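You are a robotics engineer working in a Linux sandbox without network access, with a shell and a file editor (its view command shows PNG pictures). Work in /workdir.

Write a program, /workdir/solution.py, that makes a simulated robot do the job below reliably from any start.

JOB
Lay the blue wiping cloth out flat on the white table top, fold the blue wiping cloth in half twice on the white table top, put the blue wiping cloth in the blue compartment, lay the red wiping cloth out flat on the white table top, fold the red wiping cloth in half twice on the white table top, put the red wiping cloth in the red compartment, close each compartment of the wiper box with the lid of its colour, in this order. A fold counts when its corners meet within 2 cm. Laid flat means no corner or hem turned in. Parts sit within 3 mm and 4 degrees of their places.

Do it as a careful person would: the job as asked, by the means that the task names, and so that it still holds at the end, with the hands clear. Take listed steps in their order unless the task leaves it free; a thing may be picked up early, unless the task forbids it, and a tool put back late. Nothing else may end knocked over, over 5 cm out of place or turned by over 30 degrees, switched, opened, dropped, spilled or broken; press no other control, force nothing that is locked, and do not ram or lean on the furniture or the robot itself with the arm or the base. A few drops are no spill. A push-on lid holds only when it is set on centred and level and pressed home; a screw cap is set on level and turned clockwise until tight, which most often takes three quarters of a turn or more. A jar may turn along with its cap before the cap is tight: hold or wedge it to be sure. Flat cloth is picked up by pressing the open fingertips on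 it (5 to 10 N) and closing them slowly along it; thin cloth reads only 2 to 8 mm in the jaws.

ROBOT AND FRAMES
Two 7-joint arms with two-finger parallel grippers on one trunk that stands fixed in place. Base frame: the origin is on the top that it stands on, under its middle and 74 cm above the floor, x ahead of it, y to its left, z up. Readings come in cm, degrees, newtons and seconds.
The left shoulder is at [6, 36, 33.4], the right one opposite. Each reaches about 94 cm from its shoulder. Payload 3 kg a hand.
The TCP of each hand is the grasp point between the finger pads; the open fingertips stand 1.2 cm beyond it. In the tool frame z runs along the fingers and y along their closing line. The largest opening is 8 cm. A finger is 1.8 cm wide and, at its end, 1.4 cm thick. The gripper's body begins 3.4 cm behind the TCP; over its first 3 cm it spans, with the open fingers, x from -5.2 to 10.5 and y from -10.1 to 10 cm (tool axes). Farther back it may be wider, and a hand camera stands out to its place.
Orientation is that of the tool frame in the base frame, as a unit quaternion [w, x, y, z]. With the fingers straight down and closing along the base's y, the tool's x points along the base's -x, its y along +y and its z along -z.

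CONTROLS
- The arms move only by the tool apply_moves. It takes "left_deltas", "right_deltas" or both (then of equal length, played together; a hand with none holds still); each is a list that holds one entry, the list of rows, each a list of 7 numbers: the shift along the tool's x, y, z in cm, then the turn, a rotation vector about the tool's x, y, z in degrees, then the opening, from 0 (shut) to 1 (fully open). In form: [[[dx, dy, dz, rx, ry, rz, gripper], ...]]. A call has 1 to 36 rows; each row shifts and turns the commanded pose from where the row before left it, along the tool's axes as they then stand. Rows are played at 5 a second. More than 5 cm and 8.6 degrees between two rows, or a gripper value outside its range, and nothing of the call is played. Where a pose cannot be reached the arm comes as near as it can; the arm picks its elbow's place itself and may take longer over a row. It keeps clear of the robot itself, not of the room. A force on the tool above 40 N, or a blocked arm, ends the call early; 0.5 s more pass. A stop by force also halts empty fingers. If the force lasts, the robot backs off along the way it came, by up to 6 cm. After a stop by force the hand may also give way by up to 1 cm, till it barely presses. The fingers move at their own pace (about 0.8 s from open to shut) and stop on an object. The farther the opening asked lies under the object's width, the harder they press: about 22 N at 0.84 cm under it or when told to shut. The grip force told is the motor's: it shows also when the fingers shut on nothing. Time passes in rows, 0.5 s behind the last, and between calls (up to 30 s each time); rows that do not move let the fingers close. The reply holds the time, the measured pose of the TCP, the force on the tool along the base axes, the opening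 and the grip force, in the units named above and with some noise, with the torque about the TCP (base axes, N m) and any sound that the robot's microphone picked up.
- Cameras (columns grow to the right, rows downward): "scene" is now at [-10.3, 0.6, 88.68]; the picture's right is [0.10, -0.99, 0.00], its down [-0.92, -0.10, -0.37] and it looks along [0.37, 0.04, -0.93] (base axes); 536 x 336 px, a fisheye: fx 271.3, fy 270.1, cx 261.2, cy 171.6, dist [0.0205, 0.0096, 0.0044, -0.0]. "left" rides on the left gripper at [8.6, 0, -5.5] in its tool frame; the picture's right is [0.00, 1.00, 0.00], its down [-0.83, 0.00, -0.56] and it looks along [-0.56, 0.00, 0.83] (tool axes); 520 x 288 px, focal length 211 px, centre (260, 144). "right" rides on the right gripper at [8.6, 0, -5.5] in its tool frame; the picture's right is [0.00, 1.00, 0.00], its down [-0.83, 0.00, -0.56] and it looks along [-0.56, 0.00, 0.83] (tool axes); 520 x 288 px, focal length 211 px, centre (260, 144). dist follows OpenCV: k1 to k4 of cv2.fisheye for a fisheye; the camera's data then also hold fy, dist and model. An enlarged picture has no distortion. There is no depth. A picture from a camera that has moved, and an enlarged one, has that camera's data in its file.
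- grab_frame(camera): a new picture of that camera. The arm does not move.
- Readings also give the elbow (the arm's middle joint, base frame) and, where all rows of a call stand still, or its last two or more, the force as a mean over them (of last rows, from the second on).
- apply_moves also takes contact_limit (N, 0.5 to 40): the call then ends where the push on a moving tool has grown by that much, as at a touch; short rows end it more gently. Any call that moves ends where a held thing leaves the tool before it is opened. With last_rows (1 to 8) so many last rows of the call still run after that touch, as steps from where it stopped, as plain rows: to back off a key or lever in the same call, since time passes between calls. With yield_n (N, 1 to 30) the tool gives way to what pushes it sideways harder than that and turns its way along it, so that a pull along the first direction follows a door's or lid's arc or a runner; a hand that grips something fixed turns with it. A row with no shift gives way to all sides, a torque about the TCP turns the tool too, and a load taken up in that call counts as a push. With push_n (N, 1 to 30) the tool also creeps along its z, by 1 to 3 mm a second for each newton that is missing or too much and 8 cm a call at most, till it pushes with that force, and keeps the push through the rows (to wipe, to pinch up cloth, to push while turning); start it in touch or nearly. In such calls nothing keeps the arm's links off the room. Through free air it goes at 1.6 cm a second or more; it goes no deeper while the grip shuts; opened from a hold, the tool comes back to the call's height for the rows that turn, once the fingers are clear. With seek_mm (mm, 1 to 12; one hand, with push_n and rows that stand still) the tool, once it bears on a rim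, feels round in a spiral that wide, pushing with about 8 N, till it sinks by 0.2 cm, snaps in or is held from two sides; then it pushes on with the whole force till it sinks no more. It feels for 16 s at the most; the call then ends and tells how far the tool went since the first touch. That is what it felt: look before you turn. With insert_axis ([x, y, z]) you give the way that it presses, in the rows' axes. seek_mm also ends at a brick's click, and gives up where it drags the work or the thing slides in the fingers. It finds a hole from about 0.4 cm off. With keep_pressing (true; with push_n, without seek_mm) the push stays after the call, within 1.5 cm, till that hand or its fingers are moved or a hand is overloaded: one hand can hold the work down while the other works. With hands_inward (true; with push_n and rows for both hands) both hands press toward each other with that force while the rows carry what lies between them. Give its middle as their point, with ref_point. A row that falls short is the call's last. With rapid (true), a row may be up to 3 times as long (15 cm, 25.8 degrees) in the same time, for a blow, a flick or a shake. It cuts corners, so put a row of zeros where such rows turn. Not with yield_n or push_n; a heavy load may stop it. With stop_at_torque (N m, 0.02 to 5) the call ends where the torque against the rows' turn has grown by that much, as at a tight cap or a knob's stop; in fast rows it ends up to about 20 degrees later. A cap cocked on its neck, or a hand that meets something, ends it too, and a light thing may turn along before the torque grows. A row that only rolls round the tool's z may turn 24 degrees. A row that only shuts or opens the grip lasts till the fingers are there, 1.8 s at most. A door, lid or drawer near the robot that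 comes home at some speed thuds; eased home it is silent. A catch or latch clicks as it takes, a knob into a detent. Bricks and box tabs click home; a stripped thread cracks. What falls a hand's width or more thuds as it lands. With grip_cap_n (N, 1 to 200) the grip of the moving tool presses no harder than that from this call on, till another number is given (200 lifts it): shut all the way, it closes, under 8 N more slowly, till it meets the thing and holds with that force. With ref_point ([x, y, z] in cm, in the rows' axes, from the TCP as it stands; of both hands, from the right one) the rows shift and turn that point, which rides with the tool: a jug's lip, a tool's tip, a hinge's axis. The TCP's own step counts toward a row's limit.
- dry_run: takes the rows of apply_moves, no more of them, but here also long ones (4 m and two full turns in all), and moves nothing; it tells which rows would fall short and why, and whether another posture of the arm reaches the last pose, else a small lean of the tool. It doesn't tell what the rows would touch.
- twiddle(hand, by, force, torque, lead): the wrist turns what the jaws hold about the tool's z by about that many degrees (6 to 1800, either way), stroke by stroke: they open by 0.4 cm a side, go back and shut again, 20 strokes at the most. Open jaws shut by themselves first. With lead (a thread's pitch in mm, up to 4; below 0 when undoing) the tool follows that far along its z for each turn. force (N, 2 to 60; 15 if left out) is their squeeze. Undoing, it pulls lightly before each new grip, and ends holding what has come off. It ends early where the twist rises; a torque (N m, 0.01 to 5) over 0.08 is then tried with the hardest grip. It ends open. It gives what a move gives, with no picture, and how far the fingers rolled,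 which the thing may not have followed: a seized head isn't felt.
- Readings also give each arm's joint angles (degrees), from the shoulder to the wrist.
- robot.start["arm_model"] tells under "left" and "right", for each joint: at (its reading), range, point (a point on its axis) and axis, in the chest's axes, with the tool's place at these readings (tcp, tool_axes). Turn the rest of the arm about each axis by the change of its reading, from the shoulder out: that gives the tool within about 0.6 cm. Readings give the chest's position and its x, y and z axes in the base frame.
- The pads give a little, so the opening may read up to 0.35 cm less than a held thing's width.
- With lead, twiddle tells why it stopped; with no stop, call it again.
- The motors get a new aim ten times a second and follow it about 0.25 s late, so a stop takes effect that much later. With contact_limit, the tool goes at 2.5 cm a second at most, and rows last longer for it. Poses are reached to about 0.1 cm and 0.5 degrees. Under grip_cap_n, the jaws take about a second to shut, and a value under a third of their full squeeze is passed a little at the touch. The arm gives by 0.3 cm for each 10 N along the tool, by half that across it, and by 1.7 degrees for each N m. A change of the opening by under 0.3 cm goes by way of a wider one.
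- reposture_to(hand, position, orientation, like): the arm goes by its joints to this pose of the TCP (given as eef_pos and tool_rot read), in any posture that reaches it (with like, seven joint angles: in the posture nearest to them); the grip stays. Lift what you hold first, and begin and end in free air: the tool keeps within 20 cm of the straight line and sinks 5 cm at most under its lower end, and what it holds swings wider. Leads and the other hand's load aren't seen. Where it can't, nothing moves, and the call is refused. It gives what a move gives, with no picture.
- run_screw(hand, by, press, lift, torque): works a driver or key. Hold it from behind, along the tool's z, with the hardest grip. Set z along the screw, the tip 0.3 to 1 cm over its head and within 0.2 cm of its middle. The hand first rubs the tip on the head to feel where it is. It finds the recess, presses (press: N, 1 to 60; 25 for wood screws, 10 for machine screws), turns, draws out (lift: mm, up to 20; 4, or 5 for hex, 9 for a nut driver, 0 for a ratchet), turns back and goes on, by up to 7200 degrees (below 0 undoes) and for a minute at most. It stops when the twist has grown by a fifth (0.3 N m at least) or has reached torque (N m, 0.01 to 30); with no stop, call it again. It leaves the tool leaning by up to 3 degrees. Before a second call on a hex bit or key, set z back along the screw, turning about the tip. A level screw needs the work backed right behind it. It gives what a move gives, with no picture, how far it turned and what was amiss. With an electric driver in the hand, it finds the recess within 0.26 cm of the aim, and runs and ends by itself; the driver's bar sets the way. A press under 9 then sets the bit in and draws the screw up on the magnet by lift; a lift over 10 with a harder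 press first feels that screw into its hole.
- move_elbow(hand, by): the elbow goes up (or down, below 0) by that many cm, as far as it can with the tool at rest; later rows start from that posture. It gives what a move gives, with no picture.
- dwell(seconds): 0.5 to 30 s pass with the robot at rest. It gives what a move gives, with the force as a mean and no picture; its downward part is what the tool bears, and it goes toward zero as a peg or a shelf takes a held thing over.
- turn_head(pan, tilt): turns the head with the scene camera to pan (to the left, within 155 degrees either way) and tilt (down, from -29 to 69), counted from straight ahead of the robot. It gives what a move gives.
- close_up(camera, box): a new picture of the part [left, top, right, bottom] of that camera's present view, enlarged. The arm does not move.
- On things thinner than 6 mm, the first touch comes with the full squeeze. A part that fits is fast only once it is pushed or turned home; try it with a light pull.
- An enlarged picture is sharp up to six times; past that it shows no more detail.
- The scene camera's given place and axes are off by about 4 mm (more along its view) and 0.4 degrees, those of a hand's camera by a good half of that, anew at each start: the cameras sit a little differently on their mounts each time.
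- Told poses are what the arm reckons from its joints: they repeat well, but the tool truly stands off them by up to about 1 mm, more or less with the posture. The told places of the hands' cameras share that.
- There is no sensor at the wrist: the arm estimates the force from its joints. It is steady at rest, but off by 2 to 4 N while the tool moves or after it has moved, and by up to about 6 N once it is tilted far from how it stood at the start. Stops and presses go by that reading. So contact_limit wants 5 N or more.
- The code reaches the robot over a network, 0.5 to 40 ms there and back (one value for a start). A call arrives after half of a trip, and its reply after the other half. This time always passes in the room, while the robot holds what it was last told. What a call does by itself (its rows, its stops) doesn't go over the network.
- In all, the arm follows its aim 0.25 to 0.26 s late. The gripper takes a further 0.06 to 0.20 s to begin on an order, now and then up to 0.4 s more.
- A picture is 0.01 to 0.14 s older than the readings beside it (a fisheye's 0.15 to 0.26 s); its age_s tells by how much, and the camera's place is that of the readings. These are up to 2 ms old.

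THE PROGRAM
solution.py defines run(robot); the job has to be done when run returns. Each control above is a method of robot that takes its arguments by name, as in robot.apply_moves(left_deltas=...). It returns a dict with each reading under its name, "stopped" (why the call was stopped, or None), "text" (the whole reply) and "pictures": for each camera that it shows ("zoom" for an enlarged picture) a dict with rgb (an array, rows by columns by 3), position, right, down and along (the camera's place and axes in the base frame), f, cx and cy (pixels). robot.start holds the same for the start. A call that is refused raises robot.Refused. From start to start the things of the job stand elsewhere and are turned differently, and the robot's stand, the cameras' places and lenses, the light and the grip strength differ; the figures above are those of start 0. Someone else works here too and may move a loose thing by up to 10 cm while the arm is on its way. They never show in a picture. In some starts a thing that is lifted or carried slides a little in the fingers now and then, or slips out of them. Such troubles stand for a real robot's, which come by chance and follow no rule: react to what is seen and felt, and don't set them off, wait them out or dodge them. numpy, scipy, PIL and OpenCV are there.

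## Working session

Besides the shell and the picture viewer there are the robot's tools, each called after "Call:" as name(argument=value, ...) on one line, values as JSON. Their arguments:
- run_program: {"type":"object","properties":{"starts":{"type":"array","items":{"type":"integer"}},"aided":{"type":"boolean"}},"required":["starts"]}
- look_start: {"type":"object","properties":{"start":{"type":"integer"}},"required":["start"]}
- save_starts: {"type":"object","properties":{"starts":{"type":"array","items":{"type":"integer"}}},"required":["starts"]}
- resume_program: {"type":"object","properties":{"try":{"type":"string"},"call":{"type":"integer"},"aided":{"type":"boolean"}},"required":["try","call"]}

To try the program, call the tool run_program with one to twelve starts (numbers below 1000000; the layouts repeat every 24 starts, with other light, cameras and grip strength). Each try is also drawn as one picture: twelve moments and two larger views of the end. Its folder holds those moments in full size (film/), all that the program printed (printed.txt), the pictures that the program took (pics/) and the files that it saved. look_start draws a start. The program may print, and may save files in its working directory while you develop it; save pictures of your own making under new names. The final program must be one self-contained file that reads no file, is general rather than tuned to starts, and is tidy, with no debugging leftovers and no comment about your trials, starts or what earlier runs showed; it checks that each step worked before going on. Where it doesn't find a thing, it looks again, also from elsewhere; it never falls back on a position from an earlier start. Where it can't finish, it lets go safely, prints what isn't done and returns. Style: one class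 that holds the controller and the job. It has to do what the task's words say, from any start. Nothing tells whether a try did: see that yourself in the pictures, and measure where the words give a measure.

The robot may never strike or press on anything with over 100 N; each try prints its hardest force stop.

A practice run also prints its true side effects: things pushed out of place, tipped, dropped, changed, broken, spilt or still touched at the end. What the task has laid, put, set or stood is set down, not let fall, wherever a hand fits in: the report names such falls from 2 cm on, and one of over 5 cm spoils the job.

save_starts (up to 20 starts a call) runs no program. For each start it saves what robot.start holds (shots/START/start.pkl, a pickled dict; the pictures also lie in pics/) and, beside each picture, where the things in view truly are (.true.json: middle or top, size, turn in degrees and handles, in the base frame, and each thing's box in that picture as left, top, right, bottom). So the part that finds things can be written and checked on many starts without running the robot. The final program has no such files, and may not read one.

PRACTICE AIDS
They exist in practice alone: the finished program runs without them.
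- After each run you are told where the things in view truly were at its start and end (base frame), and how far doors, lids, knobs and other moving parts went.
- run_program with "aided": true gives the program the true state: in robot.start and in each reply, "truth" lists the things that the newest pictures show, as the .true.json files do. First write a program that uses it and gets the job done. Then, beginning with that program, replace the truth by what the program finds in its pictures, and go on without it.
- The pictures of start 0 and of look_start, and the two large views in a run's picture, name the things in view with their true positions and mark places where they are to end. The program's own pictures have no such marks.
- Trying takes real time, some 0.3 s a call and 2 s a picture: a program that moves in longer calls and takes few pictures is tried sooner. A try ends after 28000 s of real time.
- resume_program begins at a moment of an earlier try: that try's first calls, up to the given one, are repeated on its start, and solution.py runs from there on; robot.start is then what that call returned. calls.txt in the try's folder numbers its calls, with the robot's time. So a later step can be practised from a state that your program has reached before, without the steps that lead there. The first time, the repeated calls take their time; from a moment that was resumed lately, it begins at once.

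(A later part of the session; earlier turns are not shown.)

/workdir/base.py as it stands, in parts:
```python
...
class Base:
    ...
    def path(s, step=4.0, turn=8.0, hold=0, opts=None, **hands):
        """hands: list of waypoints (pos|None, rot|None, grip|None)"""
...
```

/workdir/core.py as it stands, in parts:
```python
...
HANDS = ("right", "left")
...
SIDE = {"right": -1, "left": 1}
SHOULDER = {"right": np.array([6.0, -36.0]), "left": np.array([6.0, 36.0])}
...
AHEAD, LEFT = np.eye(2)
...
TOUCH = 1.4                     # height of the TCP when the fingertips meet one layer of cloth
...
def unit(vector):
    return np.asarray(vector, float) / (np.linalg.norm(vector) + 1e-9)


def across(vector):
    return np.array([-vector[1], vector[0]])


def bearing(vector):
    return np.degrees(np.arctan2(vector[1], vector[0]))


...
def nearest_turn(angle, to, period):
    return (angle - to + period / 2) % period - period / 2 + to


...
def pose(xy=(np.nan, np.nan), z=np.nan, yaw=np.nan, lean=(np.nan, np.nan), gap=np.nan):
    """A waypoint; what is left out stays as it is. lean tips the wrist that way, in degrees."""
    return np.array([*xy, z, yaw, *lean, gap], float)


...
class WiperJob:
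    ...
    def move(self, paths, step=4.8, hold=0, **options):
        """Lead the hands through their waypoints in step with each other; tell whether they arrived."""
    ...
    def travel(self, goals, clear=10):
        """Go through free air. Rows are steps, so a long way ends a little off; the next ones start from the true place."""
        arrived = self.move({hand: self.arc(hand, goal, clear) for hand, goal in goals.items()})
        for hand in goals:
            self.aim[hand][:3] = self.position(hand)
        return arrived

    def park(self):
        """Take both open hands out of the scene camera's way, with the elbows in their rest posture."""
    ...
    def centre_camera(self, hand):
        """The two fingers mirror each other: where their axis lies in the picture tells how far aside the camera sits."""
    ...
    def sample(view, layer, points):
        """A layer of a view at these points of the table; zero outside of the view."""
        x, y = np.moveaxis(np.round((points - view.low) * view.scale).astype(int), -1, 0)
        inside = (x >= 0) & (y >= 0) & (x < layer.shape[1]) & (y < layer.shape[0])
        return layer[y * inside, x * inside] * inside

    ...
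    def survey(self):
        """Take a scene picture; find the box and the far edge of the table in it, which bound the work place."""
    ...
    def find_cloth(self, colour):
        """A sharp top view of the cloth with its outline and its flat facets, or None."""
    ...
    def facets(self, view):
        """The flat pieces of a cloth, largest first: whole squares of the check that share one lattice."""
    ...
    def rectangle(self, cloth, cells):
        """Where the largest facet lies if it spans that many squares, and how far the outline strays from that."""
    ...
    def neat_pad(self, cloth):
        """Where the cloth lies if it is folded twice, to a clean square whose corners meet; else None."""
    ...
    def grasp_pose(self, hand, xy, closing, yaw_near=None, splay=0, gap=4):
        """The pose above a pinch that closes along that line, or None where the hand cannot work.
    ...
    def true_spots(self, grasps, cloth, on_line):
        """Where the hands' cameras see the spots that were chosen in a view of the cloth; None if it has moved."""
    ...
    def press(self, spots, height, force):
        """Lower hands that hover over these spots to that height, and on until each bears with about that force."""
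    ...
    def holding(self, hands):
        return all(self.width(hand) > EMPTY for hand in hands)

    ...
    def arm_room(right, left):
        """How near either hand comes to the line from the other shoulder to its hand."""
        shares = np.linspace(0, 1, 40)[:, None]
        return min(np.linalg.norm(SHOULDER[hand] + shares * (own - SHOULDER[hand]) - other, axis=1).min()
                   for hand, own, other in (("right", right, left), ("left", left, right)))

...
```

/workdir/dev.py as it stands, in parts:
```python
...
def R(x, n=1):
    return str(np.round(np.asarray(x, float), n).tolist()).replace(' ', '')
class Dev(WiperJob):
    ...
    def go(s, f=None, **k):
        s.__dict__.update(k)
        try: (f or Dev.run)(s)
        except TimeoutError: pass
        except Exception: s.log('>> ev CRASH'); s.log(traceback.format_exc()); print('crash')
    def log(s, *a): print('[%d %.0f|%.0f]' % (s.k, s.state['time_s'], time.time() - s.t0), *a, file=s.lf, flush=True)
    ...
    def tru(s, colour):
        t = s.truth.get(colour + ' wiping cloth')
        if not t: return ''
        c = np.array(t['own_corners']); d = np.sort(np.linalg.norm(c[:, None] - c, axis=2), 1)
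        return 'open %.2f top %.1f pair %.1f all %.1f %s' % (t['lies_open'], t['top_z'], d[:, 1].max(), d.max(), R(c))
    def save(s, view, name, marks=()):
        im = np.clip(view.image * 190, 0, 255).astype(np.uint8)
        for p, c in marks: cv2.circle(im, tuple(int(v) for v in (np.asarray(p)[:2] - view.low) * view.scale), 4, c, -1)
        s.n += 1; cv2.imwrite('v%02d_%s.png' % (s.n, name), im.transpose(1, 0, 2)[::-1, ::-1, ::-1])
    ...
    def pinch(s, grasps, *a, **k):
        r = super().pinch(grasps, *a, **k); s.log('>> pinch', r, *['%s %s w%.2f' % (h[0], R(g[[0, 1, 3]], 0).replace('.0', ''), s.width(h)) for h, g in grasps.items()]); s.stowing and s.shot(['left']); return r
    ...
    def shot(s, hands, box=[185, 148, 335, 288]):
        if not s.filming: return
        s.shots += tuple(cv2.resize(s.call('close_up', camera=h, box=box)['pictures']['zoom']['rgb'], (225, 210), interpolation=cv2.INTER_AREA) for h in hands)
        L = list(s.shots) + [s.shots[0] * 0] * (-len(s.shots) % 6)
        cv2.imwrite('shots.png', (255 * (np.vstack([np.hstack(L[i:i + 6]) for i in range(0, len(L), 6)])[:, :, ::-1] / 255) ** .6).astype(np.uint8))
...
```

View /workdir/view/a.png

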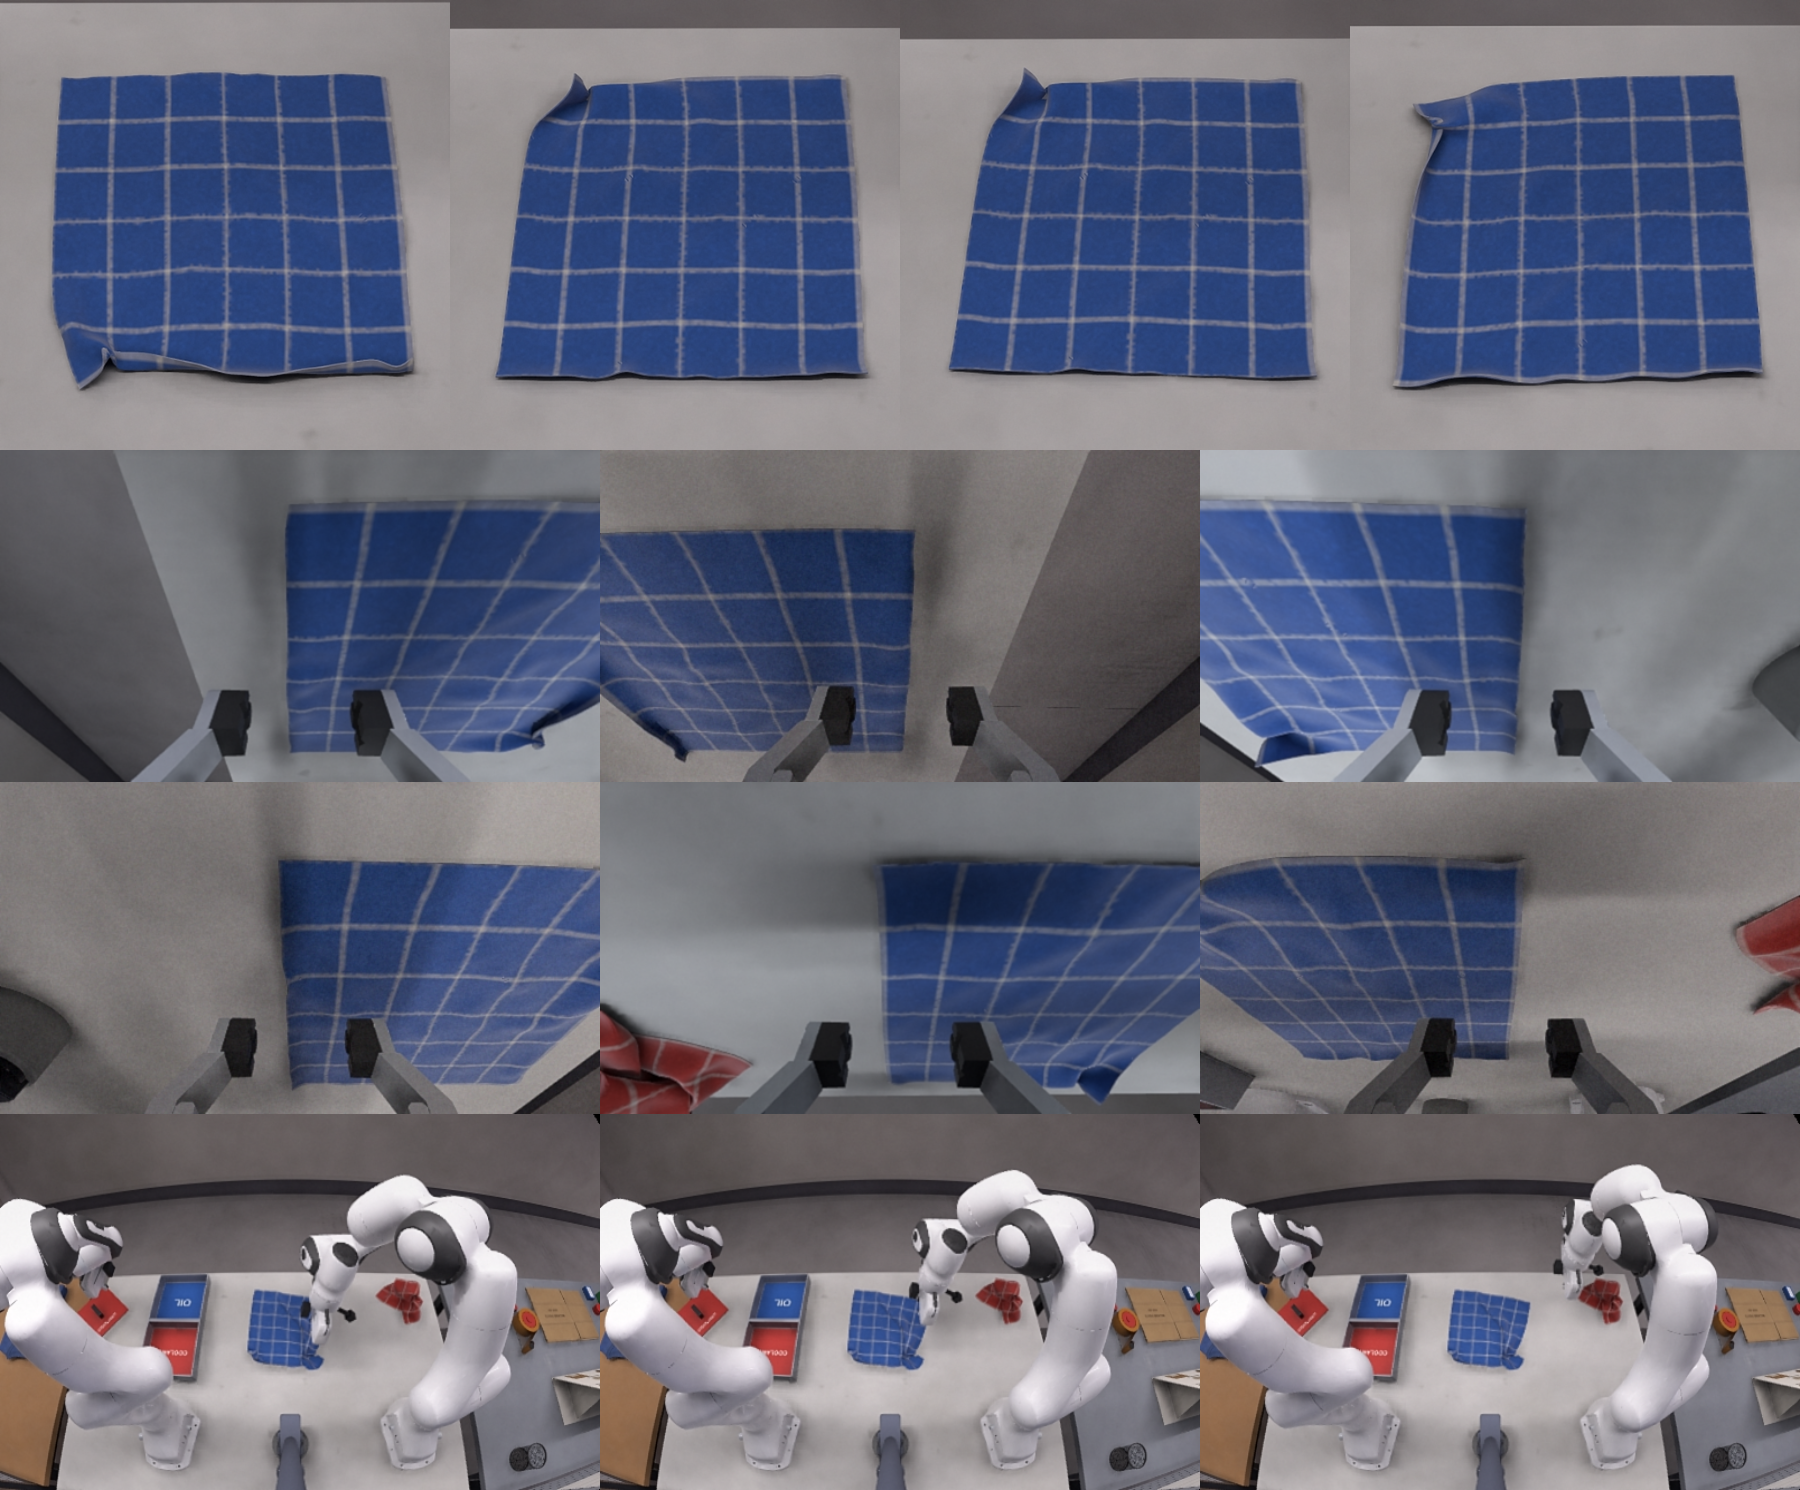

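View /workdir/runs/101_start7204/film.png

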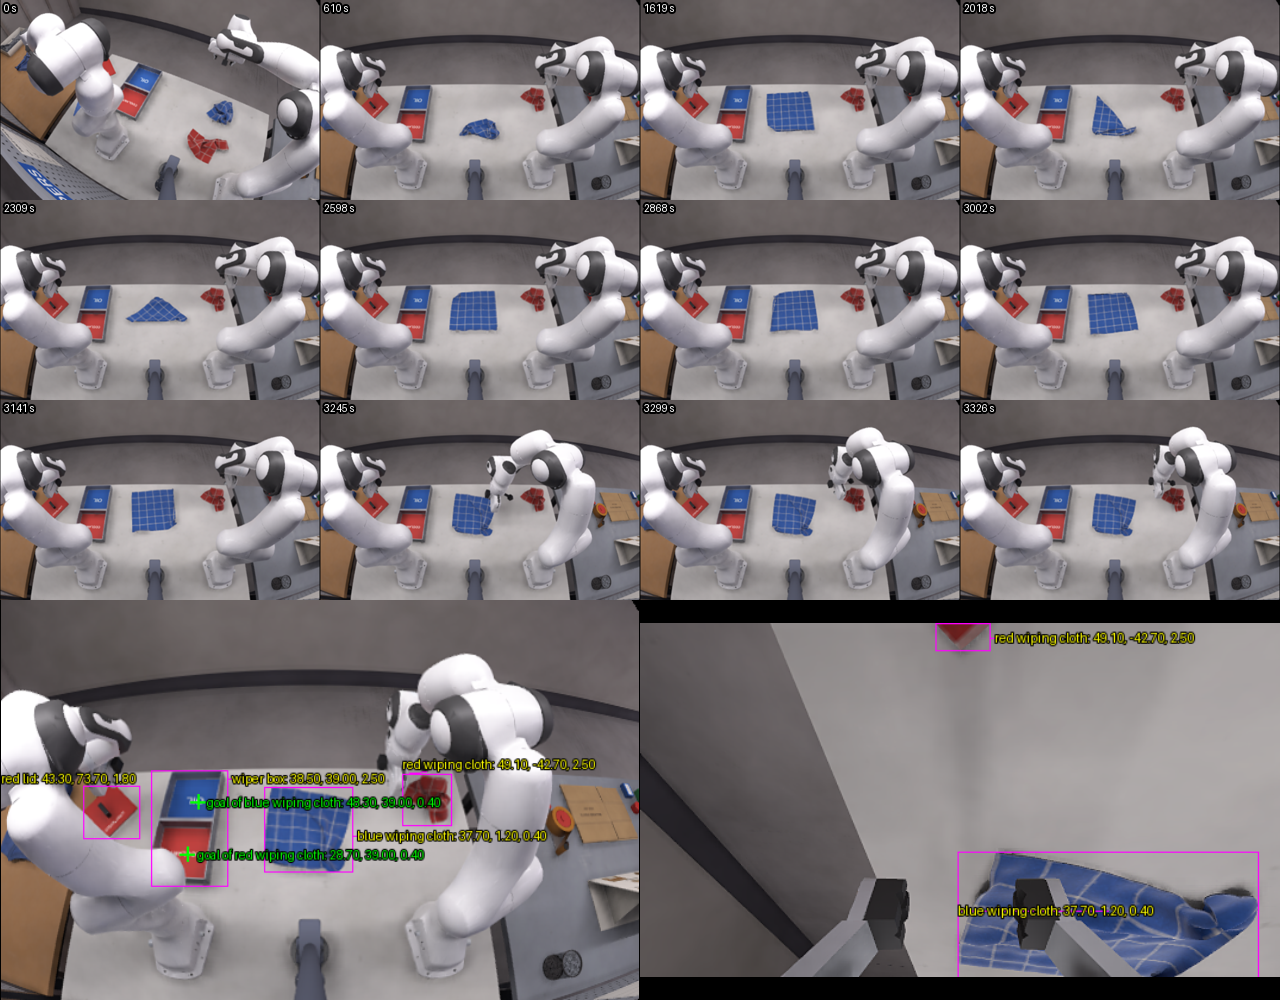

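```bash
cd /workdir && grep -ho "def [a-z_]*" runs/*/solution.py | sort | uniq -c | sort -n | awk '{printf "%s:%s ", $3,$1}'; echo; cat dev.py; cat tools/setrun.py tools/ed.py; ls runs | tail -60 | tr '\n' ' '
```

```text
extra:1 far:1 place_lid:1 st:1 inn:2 pair:2 soft:2 strip_corner:2 draw_out:6 repost:6 spread_by_hem:6 rep:7 opn:8 prs:8 say:8 again:10 shut_rising:10 near:11 two:11 ang:14 hem_grasps:14 hem_worth:14 lay:14 yaw_for:14 spread_crosswise:16 begin:17 hang:17 up:17 raise_loop:18 wrap:18 flatten:19 hem:19 keep:19 lies_flat:19 path:19 pos:19 rot:19 upd:19 f:20 tighten:23 line:24 down:26 behind:28 edge_spots:28 push_to_edge:29 view_corner:30 zoom:33 fold_across:34 to:41 corner_tips:43 enlarge:43 lids_in_sight:43 look_aslant:43 seats_in_sight:43 side_view:43 take_lid:43 slide_to_edge:44 pair_paths:48 snap:50 crease_grasps:58 rows:61 free_hems:64 single_grasps:64 look:74 scoop:74 far_edge:75 drawn:90 layers:90 go:92 true_spots:102 corner_shortfall:104 corner_gap:106 spread:119 strip_bounds:132 fold_once:138 jutting_strip:138 measure_edge:138 fits:184 get_ready:184 hems:184 strokes:184 tip_grasp:184 fold_again:186 squares_in_sight:187 corners:188 line_offset:192 sight_cloth:192 centre_camera:200 draw_in:200 pinch_tip:200 release_pair:201 load:203 press:203 box_side:214 lane:214 outward_yaw:214 tt:218 play:219 shot:220 held_lid:229 put_away:229 smooth:229 find_lid:230 fit_square:230 lid_grip:230 look_down:230 painted:230 search:230 arm_room:234 hem_plan:234 save:236 open_up:242 find_seat:245 across:248 adopt_pose:248 arc:248 attitude:248 bearing:248 borders_table:248 disc:248 easy_lean:248 facets:248 grasp_pose:248 heading:248 holding:248 let_go:248 mark_cloth:248 nearest_turn:248 outlines:248 picture:248 position:248 read_cloth:248 rough_outline:248 sample:248 tint:248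 top_view:248 travel:248 width:248 :249 tru:250 corner_stands_up:252 log:255 pose:259 park:262 unit:262 lead_pair:263 project:267 cloth_shift:292 rectangle:294 shut:294 fold:313 read_pad:351 neat_pad:356 carry_pair:373 move:383 close:402 stow:404 move_lid:407 fetch_back:416 lies_stowed:416 stroke:416 clear_work_place:420 calibrate:448 read_lid:448 read_seat:448 call:484 find_cloth:484 survey:484 __init__:503 pinch:508 run:751 

import time, pickle, os, traceback
def R(x, n=1):
    return str(np.round(np.asarray(x, float), n).tolist()).replace(' ', '')
class Dev(WiperJob):
    cap = 1e9; extents = 0; stowing = False; accept = False; variants = None
    def __init__(s, robot):
        s.lf = open('log.txt', 'w'); s.t0 = time.time(); s.n = 0; s.k = 0; s.truth = {}
        if 'left_eef_pos' not in robot.start: robot.start.update(robot.dwell(seconds=0.5))
        super().__init__(robot)
    def go(s, f=None, **k):
        s.__dict__.update(k)
        try: (f or Dev.run)(s)
        except TimeoutError: pass
        except Exception: s.log('>> ev CRASH'); s.log(traceback.format_exc()); print('crash')
    def log(s, *a): print('[%d %.0f|%.0f]' % (s.k, s.state['time_s'], time.time() - s.t0), *a, file=s.lf, flush=True)
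    def call(s, control, **a):
        s.k += 1
        if s.state['time_s'] > s.cap: raise TimeoutError
        try: r = super().call(control, **a)
        except s.robot.Refused as e: s.log('>> REFUSED', control, e); raise
        if isinstance(r.get('truth'), list): s.truth.update({t['name']: t for t in r['truth']})
        if control in ('apply_moves', 'reposture_to'):
            for h in HANDS:
                if h + '_deltas' in a or a.get('hand') == h:
                    s.log(control[:3], h[0], R(r[h + '_eef_pos'], 2), 'F', R(r[h + '_wrist_force'], 0), 'w', r[h + '_gripper_width'], 'q', R(r[h + '_joint angles'], 0).replace('.0', ''))
            if r['stopped']: s.log('>> STOP', r['stopped'][:90])
            for l in r['text'].split('\n'):
                if 'reach' in l or 'sound' in l or 'heard' in l: s.log('>> !', l[:200])
        return r
    def tru(s, colour):
        t = s.truth.get(colour + ' wiping cloth')
        if not t: return ''
        c = np.array(t['own_corners']); d = np.sort(np.linalg.norm(c[:, None] - c, axis=2), 1)
        return 'open %.2f top %.1f pair %.1f all %.1f %s' % (t['lies_open'], t['top_z'], d[:, 1].max(), d.max(), R(c))
    def save(s, view, name, marks=()):
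        im = np.clip(view.image * 190, 0, 255).astype(np.uint8)
        for p, c in marks: cv2.circle(im, tuple(int(v) for v in (np.asarray(p)[:2] - view.low) * view.scale), 4, c, -1)
        s.n += 1; cv2.imwrite('v%02d_%s.png' % (s.n, name), im.transpose(1, 0, 2)[::-1, ::-1, ::-1])
    def find_cloth(s, colour):
        c = super().find_cloth(colour)
        if c:
            t = s.truth.get(colour + ' wiping cloth')
            s.save(c, 'c%d' % s.k, [(m, (0, 255, 0)) for f in c.facets for m in f.middles] + [(p, (255, 0, 255)) for p in (t['own_corners'] if t else [])])
            q = [(k, s.rectangle(c, k)) for k in ((6, 6), (3, 3))]
            s.log('>> see v%02d' % s.n, 'area %.0f' % c.area, [len(f.cells) for f in c.facets], *['%s lack %.1f exc %.1f' % (k, r.lack, r.excess) for k, r in q if r], s.tru(colour))
        return c
    def sight_cloth(s, hand, cloth):
        r = super().sight_cloth(hand, cloth); s.log('> shift', hand, R(r.shift, 2), '%.2f' % r.likeness); return r
    def line_offset(s, *a):
        r = super().line_offset(*a); s.log('> line %.2f' % r); return r
    def pinch(s, grasps, *a, **k):
        r = super().pinch(grasps, *a, **k); s.log('>> pinch', r, *['%s %s w%.2f' % (h[0], R(g[[0, 1, 3]], 0).replace('.0', ''), s.width(h)) for h, g in grasps.items()]); s.stowing and s.shot(['left']); return r
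    def survey(s):
        r = super().survey(); s.log('> survey' if r else '> NO survey', s.seats and s.box_side, s.table_end); return r
    def tt(s, n):
        t = s.truth.get(n); return '%s %s yaw %s tilt %s' % (n, R(t.get('centre', t.get('top'))), t['yaw'], t.get('tilt')) if t else ''
    def read_seat(s, camera, guess):
        r = super().read_seat(camera, guess); s.log('>> seat', r and R([*r.middle, r.angle, r.side], 2), s.tt('wiper box')); return r
    def read_lid(s, camera, colour, *a, **k):
        r = super().read_lid(camera, colour, *a, **k); s.log('>> lid', r and R([*r.middle, r.angle, r.top], 2), s.tt(colour + ' lid'), s.tt('wiper box')); return r
    def calibrate(s):
        super().calibrate(); s.log('>> calib', R(list(s.hand_errors.values()), 2))
    def lies_stowed(s, colour):
        s.extents = 0; r = super().lies_stowed(colour)
        s.save(s.top_view(s.state['pictures']['left'], s.seats[colour].middle - 13, s.seats[colour].middle + 13, 10, 1.2), 'box%d' % s.k); s.log('>> inbox', r, R(s.extents), s.tru(colour))
        return r or s.accept
    def stroke(s, q): s.log('>> stroke'); return super().stroke(q)
    def fetch_back(s, c): s.log('>> fetch'); return super().fetch_back(c)
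    folding = None; layers = 0
    def corners(s): return np.array(s.truth[s.folding + ' wiping cloth']['own_corners'])
    def fold_once(s, c): s.log('>> fold1'); s.colour = c.colour; return super().fold_once(c)
    def jutting_strip(s, c):
        r = super().jutting_strip(c); s.colour = c.colour; q = s.last_rect
        if hasattr(q, 'jut'): s.log('>> strip', bool(r), R([*q.end, bearing(q.way), q.jut, q.stray]), s.tru(c.colour))
        return r
    def rectangle(s, *a): s.last_rect = super().rectangle(*a); return s.last_rect
    def fold_again(s, *q):
        v = {k: np.random.default_rng().choice(c) for k, c in (s.variants or {}).items()}; s.__dict__.update(v)
        s.log('>> fold2', *v.values()); s.folding = s.colour
        try: return super().fold_again(*q)
        finally: s.folding = None
    def lead_pair(s, st, *a, **k):
        r = super().lead_pair(st, *a, **k)
        if s.folding and st[-1][6] == 0: s.log('>> held', s.width('right'), s.width('left'), s.tru(s.folding)); s.shot(HANDS)
        return r
    def strip_bounds(s, c, e, t):
        r = super().strip_bounds(c, e, t); s.log('>> corner', r is not None and R(r, 2), R(e), s.tru(c)); return r
    def measure_edge(s): super().measure_edge(); s.log('>> edge %.2f %.2f' % (s.table_end, s.scene_shift[0]))
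    filming = False; shots = ()
    def shot(s, hands, box=[185, 148, 335, 288]):
        if not s.filming: return
        s.shots += tuple(cv2.resize(s.call('close_up', camera=h, box=box)['pictures']['zoom']['rgb'], (225, 210), interpolation=cv2.INTER_AREA) for h in hands)
        L = list(s.shots) + [s.shots[0] * 0] * (-len(s.shots) % 6)
        cv2.imwrite('shots.png', (255 * (np.vstack([np.hstack(L[i:i + 6]) for i in range(0, len(L), 6)])[:, :, ::-1] / 255) ** .6).astype(np.uint8))
    def stow(s, pad):
        s.stowing = True
        try: return super().stow(pad)
        finally: s.stowing = False
    def move(s, paths, *a, **k):
        if not s.stowing or k.get('step') not in (0.4, 1.6, 1.5): return super().move(paths, *a, **k)
        p = paths['left']; cuts = [0, 5, 6, 8, 10, 11, 99] if s.filming and k['step'] == 1.6 else [0, 2, 99] if s.filming and k['step'] == 1.5 else [0, 99]
        for i, j in zip(cuts, cuts[1:]):
            if not len(p[i:j]): break
            r = super().move({'left': p[i:j]}, *a, **k); s.log('>> stow', r, s.width('left'), s.tru(s.colour)); s.shot(['left'], [110, 48, 410, 288])
            if not r: break
        return r
    def neat_pad(s, c):
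        s.last_pad = None; s.gap = -1; r = super().neat_pad(c); p = s.last_pad; e = 0
        if p:
            pl = (p.view.outline - p.middle) @ np.transpose([p.way, across(p.way)]); e = np.r_[pl.max(0), -pl.min(0), 100 * p.view.area / np.ptp(pl, axis=0).prod(), bearing(p.way), p.jut, min(s.gap, 99)]
            s.save(p.view, 'pad%d' % s.k)
        s.log('>> pad', bool(r), R(e), s.tru(c.colour))
        return p if s.accept and p and np.max(e[:4]) < 10 else r
    def corner_gap(s, *a): s.gap = super().corner_gap(*a); return s.gap
    def read_pad(s, v):
        s.last_pad = super().read_pad(v)
        if s.last_pad: s.last_pad.view = v
        return s.last_pad
    def corner_shortfall(s, c):
        r = super().corner_shortfall(c); t = s.truth.get(c.colour + ' wiping cloth')
        s.log('>> ev cor%.1f' % r + ('(%.1f)' % max(t['own_corners'], key=lambda p: p[0] - p[1])[2] if t else '')); return r
    def clear_work_place(s, *a):
        r = super().clear_work_place(*a)
        if r: s.log('>> ev clr')
        return r
    def move_lid(s, lid, *a): s.log('>> ev lid'); return super().move_lid(lid, *a)
    def close(s, c):
        r = super().close(c); s.log('>> ev %s%s@%.0f' % (c, 'OK' if r else 'FAIL', s.state['time_s'])); return r
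def run(robot): Dev(robot).go(cap=1150)
import sys; sys.path.insert(0,'/workdir/tools'); from ed import *
d=Src('/workdir/dev.py'); d.t=d.t[:d.t.index('class Exp' if 'class Exp' in d.t else 'def run(robot)')]+sys.stdin.read(); d.save()
import re
class Src:
    def __init__(s,f='/workdir/core.py'): s.f=f; s.t=open(f).read()
    def rep(s,a,b):
        assert s.t.count(a)==1,(s.t.count(a),a); s.t=s.t.replace(a,b)
    def span(s,name):
        m=re.search(r'(    @\w+\n)?    def %s\(.*?\n(?=\n(    @|    def |    # ---|\n)|\Z)'%name,s.t,re.S); assert m,name; return m.span()
    def method(s,name,text):
        a,b=s.span(name); s.t=s.t[:a]+(text.strip('\n')+'\n'+s.t[b:] if text else s.t[b+1:])
    def after(s,name,text):
        a,b=s.span(name); s.t=s.t[:b]+'\n'+text.strip('\n')+'\n'+s.t[b:]
    def save(s):
        open(s.f,'w').write(s.t); t=open('/workdir/core.py').read()+open('/workdir/dev.py').read(); compile(t,'solution.py','exec'); open('/workdir/solution.py','w').write(t)
091_start3023 092_start3014 093_start3 094_start4008 094_start4009 094_start4010 094_start4011 094_start4012 094_start4013 094_start4014 094_start4015 094_start4016 094_start4017 094_start4018 094_start4019 095_start3 096_start3 097_start4020 097_start4021 097_start4022 097_start4023 097_start4024 097_start4025 098_start3 099_start5040 099_start5041 099_start5042 099_start5043 099_start5044 099_start5045 099_start5046 099_start5047 099_start5048 099_start5049 099_start5050 099_start5051 100_start5052 100_start5053 100_start5054 100_start5055 100_start5056 100_start5057 100_start5058 100_start5059 100_start5060 100_start5061 100_start5062 100_start5063 101_start7200 101_start7202 101_start7204 101_start7206 101_start7208 101_start7210 101_start7212 101_start7214 101_start7216 101_start7218 101_start7220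 101_start7222 
```

```bash
cd /workdir && python3 tools/setrun.py <<'E'
class Exp(Dev):
    def stretch(s, cloth, force=10):
        square = s.rectangle(cloth, (6, 6))
        worst = square.border[np.argmin(square.depths)] - square.middle
        axes = square.axes * np.sign(square.axes @ worst)[:, None]
        s.log('>> worst', R(worst), R(axes))
        along, outward = sorted(axes, key=lambda axis: abs(axis @ AHEAD))
        line = square.middle + 13.2 * outward + np.linspace(0, 15, 61)[:, None] * along
        spot = line[s.sample(cloth, cloth.mask, line) > 0][-1] - 3.7 * along
        hand = min(HANDS, key=lambda hand: abs(np.linalg.norm(spot - SHOULDER[hand]) - 50))
        grasp = s.grasp_pose(hand, spot, along, gap=3)
        s.travel({hand: grasp})
        spots = s.true_spots({hand: grasp}, cloth, False) or {hand: spot}
        s.move({hand: [pose(spots[hand], TOUCH + 3), pose(z=TOUCH + 1)]}, step=3, hold=1)
        s.press(spots, TOUCH, force)
        s.shot([hand], [110, 48, 410, 288])
        s.move({hand: [pose(gap=8)]}, step=0.3)
        s.shot([hand], [110, 48, 410, 288])
        s.move({hand: [pose(z=6)]})
        s.shot([hand], [110, 48, 410, 288])
    def a(s):
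        s.filming = True
        s.survey(); s.table_end = 62
        for h in HANDS: s.centre_camera(h)
        c = s.find_cloth('blue')
        s.stretch(c); s.park(); s.find_cloth('blue')
    def b(s):
        s.filming = True; s.accept = True
        s.survey(); s.table_end = 62; s.hand_errors['left'] = np.array([0.17, -0.11, -0.27])
        c = s.find_cloth('blue'); pad = s.neat_pad(c)
        outward = unit(across(pad.way) - pad.way); corner = pad.middle + 10.3 * outward
        for inset, force in ((1.5, 8), (3, 8), (0.8, 15)):
            spot = corner - inset * outward
            s.move({'left': [pose(spot, 6, gap=0), pose(z=TOUCH + 1.5)]}, step=3, hold=1)
            s.press({'left': spot}, TOUCH + 0.25, force)
            s.move({'left': [pose()]}, hold=5); s.shot(['left'], [110, 48, 410, 288]); s.log('>> pressed', s.tru('blue'))
            s.move({'left': [pose(z=6)]}, step=1, hold=3); s.shot(['left'], [110, 48, 410, 288]); s.log('>> after', s.tru('blue'))
        s.neat_pad(c)
def run(robot):
    e = Exp(robot); e.go(Exp.a if e.state['time_s'] < 170 else Exp.b)
E
sed -n 105,112p runs/101_start7222/calls.txt
```

```text
105 201.2 s apply_moves
106 205.2 s apply_moves
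107 205.2 s grab_frame
108 205.2 s close_up
109 209.8 s apply_moves
110 209.8 s grab_frame
111 209.8 s close_up
112 212.5 s apply_moves
```

Call:
resume_program(try="101_start7204", call=73, aided=true)

```text
start 7204: the program ran to its end; ended at 155 s after 5 calls; force stops 0; side effects: none; picture: runs/102_start7204/film.png
truly, at the start (base frame, cm): blue wiping cloth middle [47.4, -18.1, 1.9], its own corners [[46.9, -18.7, 0.1], [42.6, -7.7, 0.1], [44.3, -19.0, 5.0], [56.2, -20.0, 0.1]], 26% lying open; white table top top [19.5, 11.0, 0.0], turned 90.0 degrees; blue compartment top [48.3, 39.0, 0.4], turned 90.0 degrees; red wiping cloth middle [23.4, -16.2, 1.4], its own corners [[23.9, -26.2, 0.1], [26.6, -17.5, 0.1], [29.5, -3.4, 0.1], [12.9, -19.6, 0.1]], 32% lying open; red compartment top [28.7, 39.0, 0.4], turned 90.0 degrees; blue lid middle [15.4, 62.7, 1.8], turned 20.0 degrees; red lid middle [43.3, 73.7, 1.8], turned -37.0 degrees
truly, at the end (base frame, cm): blue wiping cloth middle [38.8, 1.7, 0.2], its own corners [[26.0, -12.6, 1.7], [24.0, 13.1, 0.2], [53.3, 16.8, 0.2], [53.3, -12.3, 0.1]], 94% lying open; white table top top [19.5, 11.0, 0.0], turned 90.0 degrees; blue compartment top [48.3, 39.0, 0.4], turned 90.0 degrees; red wiping cloth middle [49.1, -42.7, 2.5], its own corners [[48.4, -46.4, 0.1], [51.2, -31.0, 0.3], [58.7, -41.6, 0.1], [40.0, -42.9, 0.1]], 24% lying open; red compartment top [28.7, 39.0, 0.4], turned 90.0 degrees; blue lid middle [15.4, 62.7, 1.8], turned 20.0 degrees; red lid middle [43.3, 73.7, 1.8], turned -37.0 degrees; wiper box middle [38.5, 39.0, 2.5], turned 90.0 degrees
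crash
```

```bash
cd /workdir; grep '>' runs/102*/log.txt | cut -c1-220
```

```text
[1 155|1] > survey 29.2 62.5
[4 155|4] > survey 29.2 62
[5 155|5] >> see v01 area 788 [30] open 0.94 top 1.8 pair 29.1 all 40.1 [[26.0,-12.6,1.7],[24.0,13.1,0.2],[53.3,16.8,0.2],[53.3,-12.3,0.1]]
[5 155|5] >> ev CRASH
```

```bash
cd /workdir && python3 - <<'E'
import sys; sys.path.insert(0,'tools'); from ed import *
d=Src('/workdir/dev.py')
a=d.t.index("        square = s.rectangle(cloth, (6, 6))\n        worst"); b=d.t.index("        hand = min(HANDS, key=lambda hand: abs(np.linalg.norm(spot")
d.t=d.t[:a]+'''        hull = cv2.convexHull(cloth.outline)
        notch = max(cloth.outline, key=lambda point: cv2.pointPolygonTest(hull, tuple(point), True))
        axes = cloth.facets[0].axes
        outward = max(*axes, *-axes, key=lambda axis: (notch @ axis) - (cloth.outline @ axis).max())
        spot, along = notch - 1.2 * outward, across(outward)
        s.log('>> notch', R(notch), R(outward))
'''+d.t[b:]
d.save()
E
```

```text
(no output)
```

Call:
resume_program(try="101_start7204", call=73, aided=true)

```text
start 7204: the program ran to its end; ended at 170 s after 18 calls; force stops 0; side effects: none; picture: runs/103_start7204/film.png
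truly, at the start (base frame, cm): blue wiping cloth middle [47.4, -18.1, 1.9], its own corners [[46.9, -18.7, 0.1], [42.6, -7.7, 0.1], [44.3, -19.0, 5.0], [56.2, -20.0, 0.1]], 26% lying open; white table top top [19.5, 11.0, 0.0], turned 90.0 degrees; blue compartment top [48.3, 39.0, 0.4], turned 90.0 degrees; red wiping cloth middle [23.4, -16.2, 1.4], its own corners [[23.9, -26.2, 0.1], [26.6, -17.5, 0.1], [29.5, -3.4, 0.1], [12.9, -19.6, 0.1]], 32% lying open; red compartment top [28.7, 39.0, 0.4], turned 90.0 degrees; blue lid middle [15.4, 62.7, 1.8], turned 20.0 degrees; red lid middle [43.3, 73.7, 1.8], turned -37.0 degrees
truly, at the end (base frame, cm): blue wiping cloth middle [38.7, 1.1, 0.2], its own corners [[26.5, -13.6, 1.7], [23.5, 11.4, 0.5], [52.3, 17.0, 0.2], [53.5, -12.3, 0.1]], 93% lying open; white table top top [19.5, 11.0, 0.0], turned 90.0 degrees; blue compartment top [48.3, 39.0, 0.4], turned 90.0 degrees; red wiping cloth middle [49.1, -42.7, 2.5], its own corners [[48.4, -46.4, 0.1], [51.2, -31.0, 0.3], [58.7, -41.6, 0.1], [40.0, -42.9, 0.1]], 24% lying open; red compartment top [28.7, 39.0, 0.4], turned 90.0 degrees; blue lid middle [15.4, 62.7, 1.8], turned 20.0 degrees; red lid middle [43.3, 73.7, 1.8], turned -37.0 degrees; wiper box middle [38.5, 39.0, 2.5], turned 90.0 degrees
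```

```bash
cd /workdir; cat runs/103*/log.txt | cut -c1-180; cat > tools/exv.py <<'E'
import sys,glob,cv2,numpy as np
d=glob.glob(f'/workdir/runs/{sys.argv[1]}_*')[0]
rows=[np.hstack([cv2.resize(cv2.imread(f),(340,340)) for f in sorted(glob.glob(d+'/v*.png'))])]+[cv2.imread(f) for f in glob.glob(d+'/shots.png')]
w=max(r.shape[1] for r in rows); cv2.imwrite('/workdir/view/a.png',np.vstack([np.pad(r,((0,0),(0,w-r.shape[1]),(0,0))) for r in rows]))
E
python3 tools/exv.py 103
```

```text
[1 155|1] > survey 29.2 62.5
[4 155|4] > survey 29.2 62
[5 155|5] >> see v01 area 788 [30] open 0.94 top 1.8 pair 29.1 all 40.1 [[26.0,-12.6,1.7],[24.0,13.1,0.2],[53.3,16.8,0.2],[53.3,-12.3,0.1]]
[5 155|5] >> notch [26.1,12.2] [-1.0,-0.0]
[6 159|10] app r [27.21,12.22,9.85] F [2.0,-1.0,1.0] w 3.0 q [51,20,14,132,-11,29,74]
[7 159|11] > shift right [0.02,-0.94] 0.97
[8 160|13] app r [27.42,11.13,2.45] F [0.0,-2.0,1.0] w 3.0 q [54,30,10,131,-16,20,76]
[9 162|17] app r [27.36,11.25,1.48] F [0.0,-1.0,3.0] w 3.0 q [54,32,9,130,-16,19,76]
[10 162|19] app r [27.38,11.33,1.44] F [-1.0,-3.0,10.0] w 3.01 q [54,32,9,130,-16,19,76]
[12 164|24] app r [27.37,11.33,1.49] F [0.0,-1.0,1.0] w 8.0 q [54,32,9,130,-16,19,76]
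[14 166|28] app r [27.36,11.39,5.91] F [-0.0,-1.0,0.0] w 8.0 q [52,25,12,132,-14,24,74]
[16 170|32] app r [53.01,-43.84,17.19] F [-0.0,-1.0,-0.0] w 4.0 q [-12,3,2,142,-0,35,-100]
[16 170|32] app l [47.01,61.99,16.98] F [0.0,0.0,-0.0] w 4.04 q [-33,5,1,140,-0,35,-122]
[17 170|34] > survey 29.2 62
[18 170|35] >> see v02 area 773 [31] (6, 6) lack 3.3 exc -0.1 open 0.93 top 2.0 pair 29.3 all 40.1 [[26.5,-13.6,1.7],[23.5,11.4,0.5],[52.3,17.0,0.2],[53.5,-12.3,0.1]]
```

View /workdir/view/a.png

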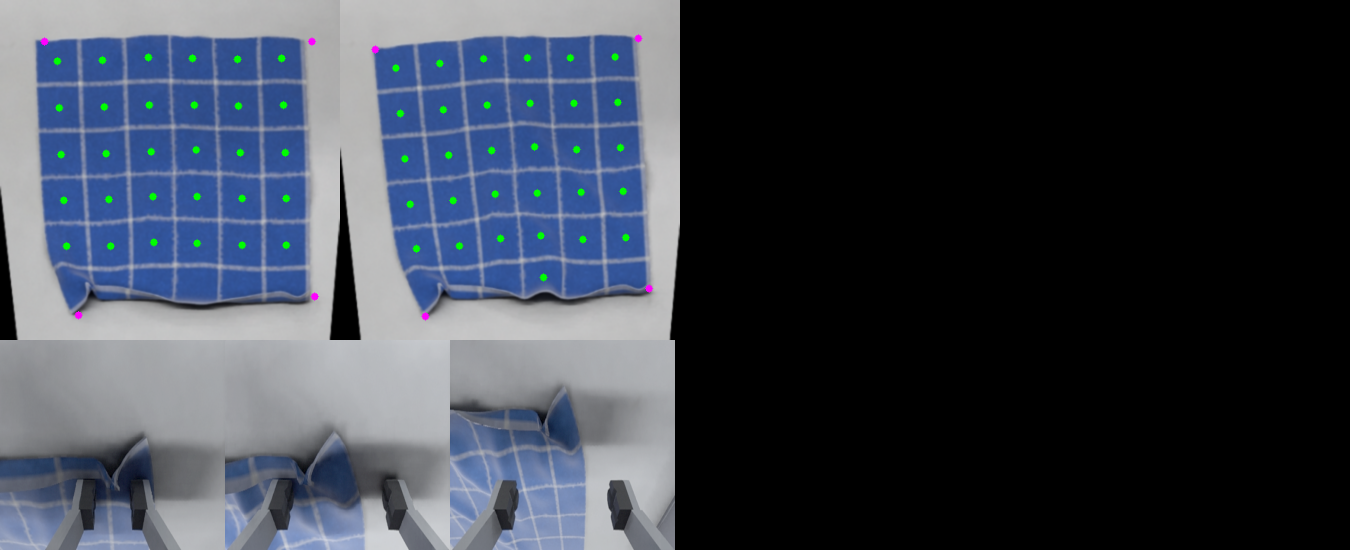

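```bash
cd /workdir && python3 - <<'E'
import sys; sys.path.insert(0,'tools'); from ed import *
d=Src('/workdir/dev.py')
a=d.t.index("        spot, along = notch - 1.2"); b=d.t.index("    def a(s):")
d.t=d.t[:a]+'''        along = across(outward) * np.sign(across(outward) @ (notch - cloth.middle))
        spots = [notch + 1.9 * along + 0.8 * outward, notch - 21 * along + 0.5 * outward]
        right, left = max(spots, spots[::-1], key=lambda pair: s.arm_room(*pair))
        yaw = nearest_turn(bearing(left - right), 90, 360)
        grasps = {hand: s.grasp_pose(hand, xy, outward, yaw - 90 - 90 * SIDE[hand]) for hand, xy in zip(HANDS, (right, left))}
        if not s.pinch(grasps, cloth): return
        way = unit(left - right)
        s.shot(['left'], [110, 48, 410, 288])
        for k in range(5):
            ok = s.move({hand: [pose(s.aim[hand][:2] + 0.6 * SIDE[hand] * way)] for hand in HANDS}, step=0.3)
            s.shot(['left'], [110, 48, 410, 288])
            if not ok or not s.holding(HANDS) or abs(s.state['left_wrist_force'][1]) > 15: break
'''+d.t[b:]
d.save()
E
```

```text
(no output)
```

Call:
resume_program(try="101_start7204", call=73, aided=true)

```text
start 7204: the program ran to its end; ended at 192 s after 30 calls; force stops 3, the hardest at 40 N; side effects: none; picture: runs/104_start7204/film.png
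truly, at the start (base frame, cm): blue wiping cloth middle [47.4, -18.1, 1.9], its own corners [[46.9, -18.7, 0.1], [42.6, -7.7, 0.1], [44.3, -19.0, 5.0], [56.2, -20.0, 0.1]], 26% lying open; white table top top [19.5, 11.0, 0.0], turned 90.0 degrees; blue compartment top [48.3, 39.0, 0.4], turned 90.0 degrees; red wiping cloth middle [23.4, -16.2, 1.4], its own corners [[23.9, -26.2, 0.1], [26.6, -17.5, 0.1], [29.5, -3.4, 0.1], [12.9, -19.6, 0.1]], 32% lying open; red compartment top [28.7, 39.0, 0.4], turned 90.0 degrees; blue lid middle [15.4, 62.7, 1.8], turned 20.0 degrees; red lid middle [43.3, 73.7, 1.8], turned -37.0 degrees
truly, at the end (base frame, cm): blue wiping cloth middle [37.6, 2.0, 0.2], its own corners [[23.2, -12.5, 1.1], [23.8, 12.9, 0.1], [51.9, 17.2, 0.2], [52.2, -12.0, 0.1]], 96% lying open; white table top top [19.5, 11.0, 0.0], turned 90.0 degrees; blue compartment top [48.3, 39.0, 0.4], turned 90.0 degrees; red wiping cloth middle [49.1, -42.7, 2.5], its own corners [[48.4, -46.4, 0.1], [51.2, -31.0, 0.3], [58.7, -41.6, 0.1], [40.0, -42.9, 0.1]], 24% lying open; red compartment top [28.7, 39.0, 0.4], turned 90.0 degrees; red lid middle [43.3, 73.7, 1.8], turned -37.0 degrees; wiper box middle [38.5, 39.0, 2.5], turned 90.0 degrees
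```

```bash
cd /workdir; cat runs/104*/log.txt | cut -c1-180; python3 tools/exv.py 104
```

```text
[1 155|1] > survey 29.2 62.5
[4 155|4] > survey 29.2 62
[5 155|5] >> see v01 area 788 [30] open 0.94 top 1.8 pair 29.1 all 40.1 [[26.0,-12.6,1.7],[24.0,13.1,0.2],[53.3,16.8,0.2],[53.3,-12.3,0.1]]
[6 160|11] app r [25.99,-8.81,9.85] F [0.0,-1.0,-1.0] w 4.0 q [17,-4,38,167,8,15,-43]
[6 160|11] app l [25.46,13.99,9.76] F [1.0,1.0,0.0] w 4.0 q [11,-9,42,169,-2,26,-35]
[7 160|11] > shift right [-0.12,-0.74] 0.96
[8 160|12] > shift left [-0.14,-0.82] 0.89
[9 161|14] app r [25.98,-9.59,2.27] F [-0.0,-1.0,0.0] w 4.0 q [40,17,3,162,-44,1,-5]
[9 161|14] app l [25.13,13.33,2.19] F [0.0,1.0,0.0] w 4.0 q [10,17,30,161,-56,20,6]
[10 162|17] app r [25.93,-9.6,1.41] F [0.0,-1.0,2.0] w 4.0 q [44,19,-2,161,-46,-0,-3]
[10 162|17] app l [25.22,13.29,1.52] F [1.0,0.0,5.0] w 4.0 q [11,19,28,160,-59,20,9]
[11 163|19] app r [25.96,-9.58,1.37] F [0.0,-1.0,2.0] w 4.0 q [45,19,-3,161,-47,-1,-2]
[11 163|19] app l [25.25,13.28,1.52] F [1.0,-0.0,1.0] w 4.0 q [12,19,28,160,-60,20,10]
[12 163|21] app r [25.99,-9.56,1.36] F [0.0,-0.0,2.0] w 4.0 q [46,19,-3,161,-47,-1,-2]
[12 163|21] app l [25.27,13.27,1.5] F [1.0,0.0,2.0] w 4.0 q [12,19,28,160,-60,20,10]
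[12 163|21] >> STOP stopped in row 1 (left hand): the force on the tool passed its limit at 40 N (the readings
[13 164|24] app r [25.95,-9.54,1.33] F [0.0,-4.0,13.0] w 4.0 q [46,20,-4,161,-48,-1,-1]
[13 164|24] app l [25.24,13.25,1.47] F [0.0,3.0,14.0] w 4.0 q [12,19,27,160,-61,20,11]
[14 165|27] app r [25.93,-9.56,1.39] F [2.0,-1.0,0.0] w 4.0 q [47,19,-5,161,-48,-1,-1]
[14 165|27] app l [25.17,13.21,1.59] F [-0.0,-0.0,2.0] w 4.0 q [12,18,27,160,-61,20,12]
[14 165|27] >> STOP stopped in row 1 (left hand): the force on the tool passed its limit at 40 N (the readings
[15 166|31] app r [25.93,-9.54,1.35] F [0.0,-1.0,2.0] w 4.0 q [48,20,-6,161,-48,-2,0]
[15 166|31] app l [25.14,13.22,1.51] F [2.0,-0.0,1.0] w 4.0 q [13,19,27,160,-63,20,12]
[15 166|31] >> STOP stopped in row 1 (left hand): the force on the tool passed its limit at 40 N (the readings
[16 180|71] app r [25.94,-9.49,1.38] F [0.0,-1.0,4.0] w 0.16 q [49,19,-6,161,-48,-2,0]
[16 180|71] app l [25.19,13.17,1.54] F [2.0,1.0,4.0] w 0.58 q [13,19,27,160,-62,20,12]
[17 181|75] app r [25.93,-9.5,2.81] F [1.0,-1.0,-1.0] w 0.16 q [42,16,1,162,-45,2,-3]
[17 181|75] app l [25.16,13.21,2.93] F [0.0,0.0,-1.0] w 0.2 q [10,15,31,162,-56,20,7]
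[17 181|75] >> pinch True r [26,-9,91] w0.16 l [25,14,-89] w0.20
[19 182|78] app r [25.91,-10.08,2.83] F [-0.0,0.0,1.0] w 0.16 q [43,15,-1,163,-46,1,-3]
[19 182|78] app l [25.19,13.8,2.92] F [1.0,-0.0,0.0] w 0.2 q [10,14,30,163,-56,19,7]
[21 183|81] app r [26.01,-10.6,2.86] F [-0.0,2.0,1.0] w 0.16 q [43,15,-2,164,-47,0,-3]
[21 183|81] app l [25.18,14.34,2.95] F [0.0,-3.0,-0.0] w 0.2 q [10,14,29,164,-57,19,7]
[23 184|84] app r [26.01,-11.08,2.87] F [-0.0,6.0,-0.0] w 0.16 q [44,15,-4,164,-48,-0,-3]
[23 184|84] app l [25.14,14.76,2.97] F [2.0,-8.0,-1.0] w 0.2 q [10,14,29,164,-58,18,7]
[25 185|87] app r [26.05,-11.38,2.93] F [-0.0,16.0,-1.0] w 0.16 q [45,15,-5,164,-49,-1,-2]
[25 185|87] app l [25.2,15.04,3.03] F [2.0,-16.0,-0.0] w 0.2 q [9,13,28,164,-59,17,7]
[27 188|94] app r [25.97,-11.95,9.94] F [0.0,-1.0,0.0] w 6.04 q [21,-7,34,172,13,14,-49]
[27 188|94] app l [25.17,15.63,9.87] F [1.0,0.0,0.0] w 6.03 q [13,-12,40,172,1,25,-37]
[28 192|98] app r [53.0,-44.0,16.88] F [0.0,-1.0,0.0] w 4.0 q [-10,4,1,142,0,35,-100]
[28 192|98] app l [47.06,62.03,16.78] F [1.0,-0.0,0.0] w 4.04 q [-26,5,-6,140,1,36,-123]
[29 192|100] > survey 29.2 62
[30 192|101] >> see v02 area 796 [32] (6, 6) lack 2.6 exc -0.1 open 0.96 top 1.7 pair 29.0 all 41.3 [[23.2,-12.5,1.1],[23.8,12.9,0.1],[51.9,17.2,0.2],[52.2,-12.0,0.1]]
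```

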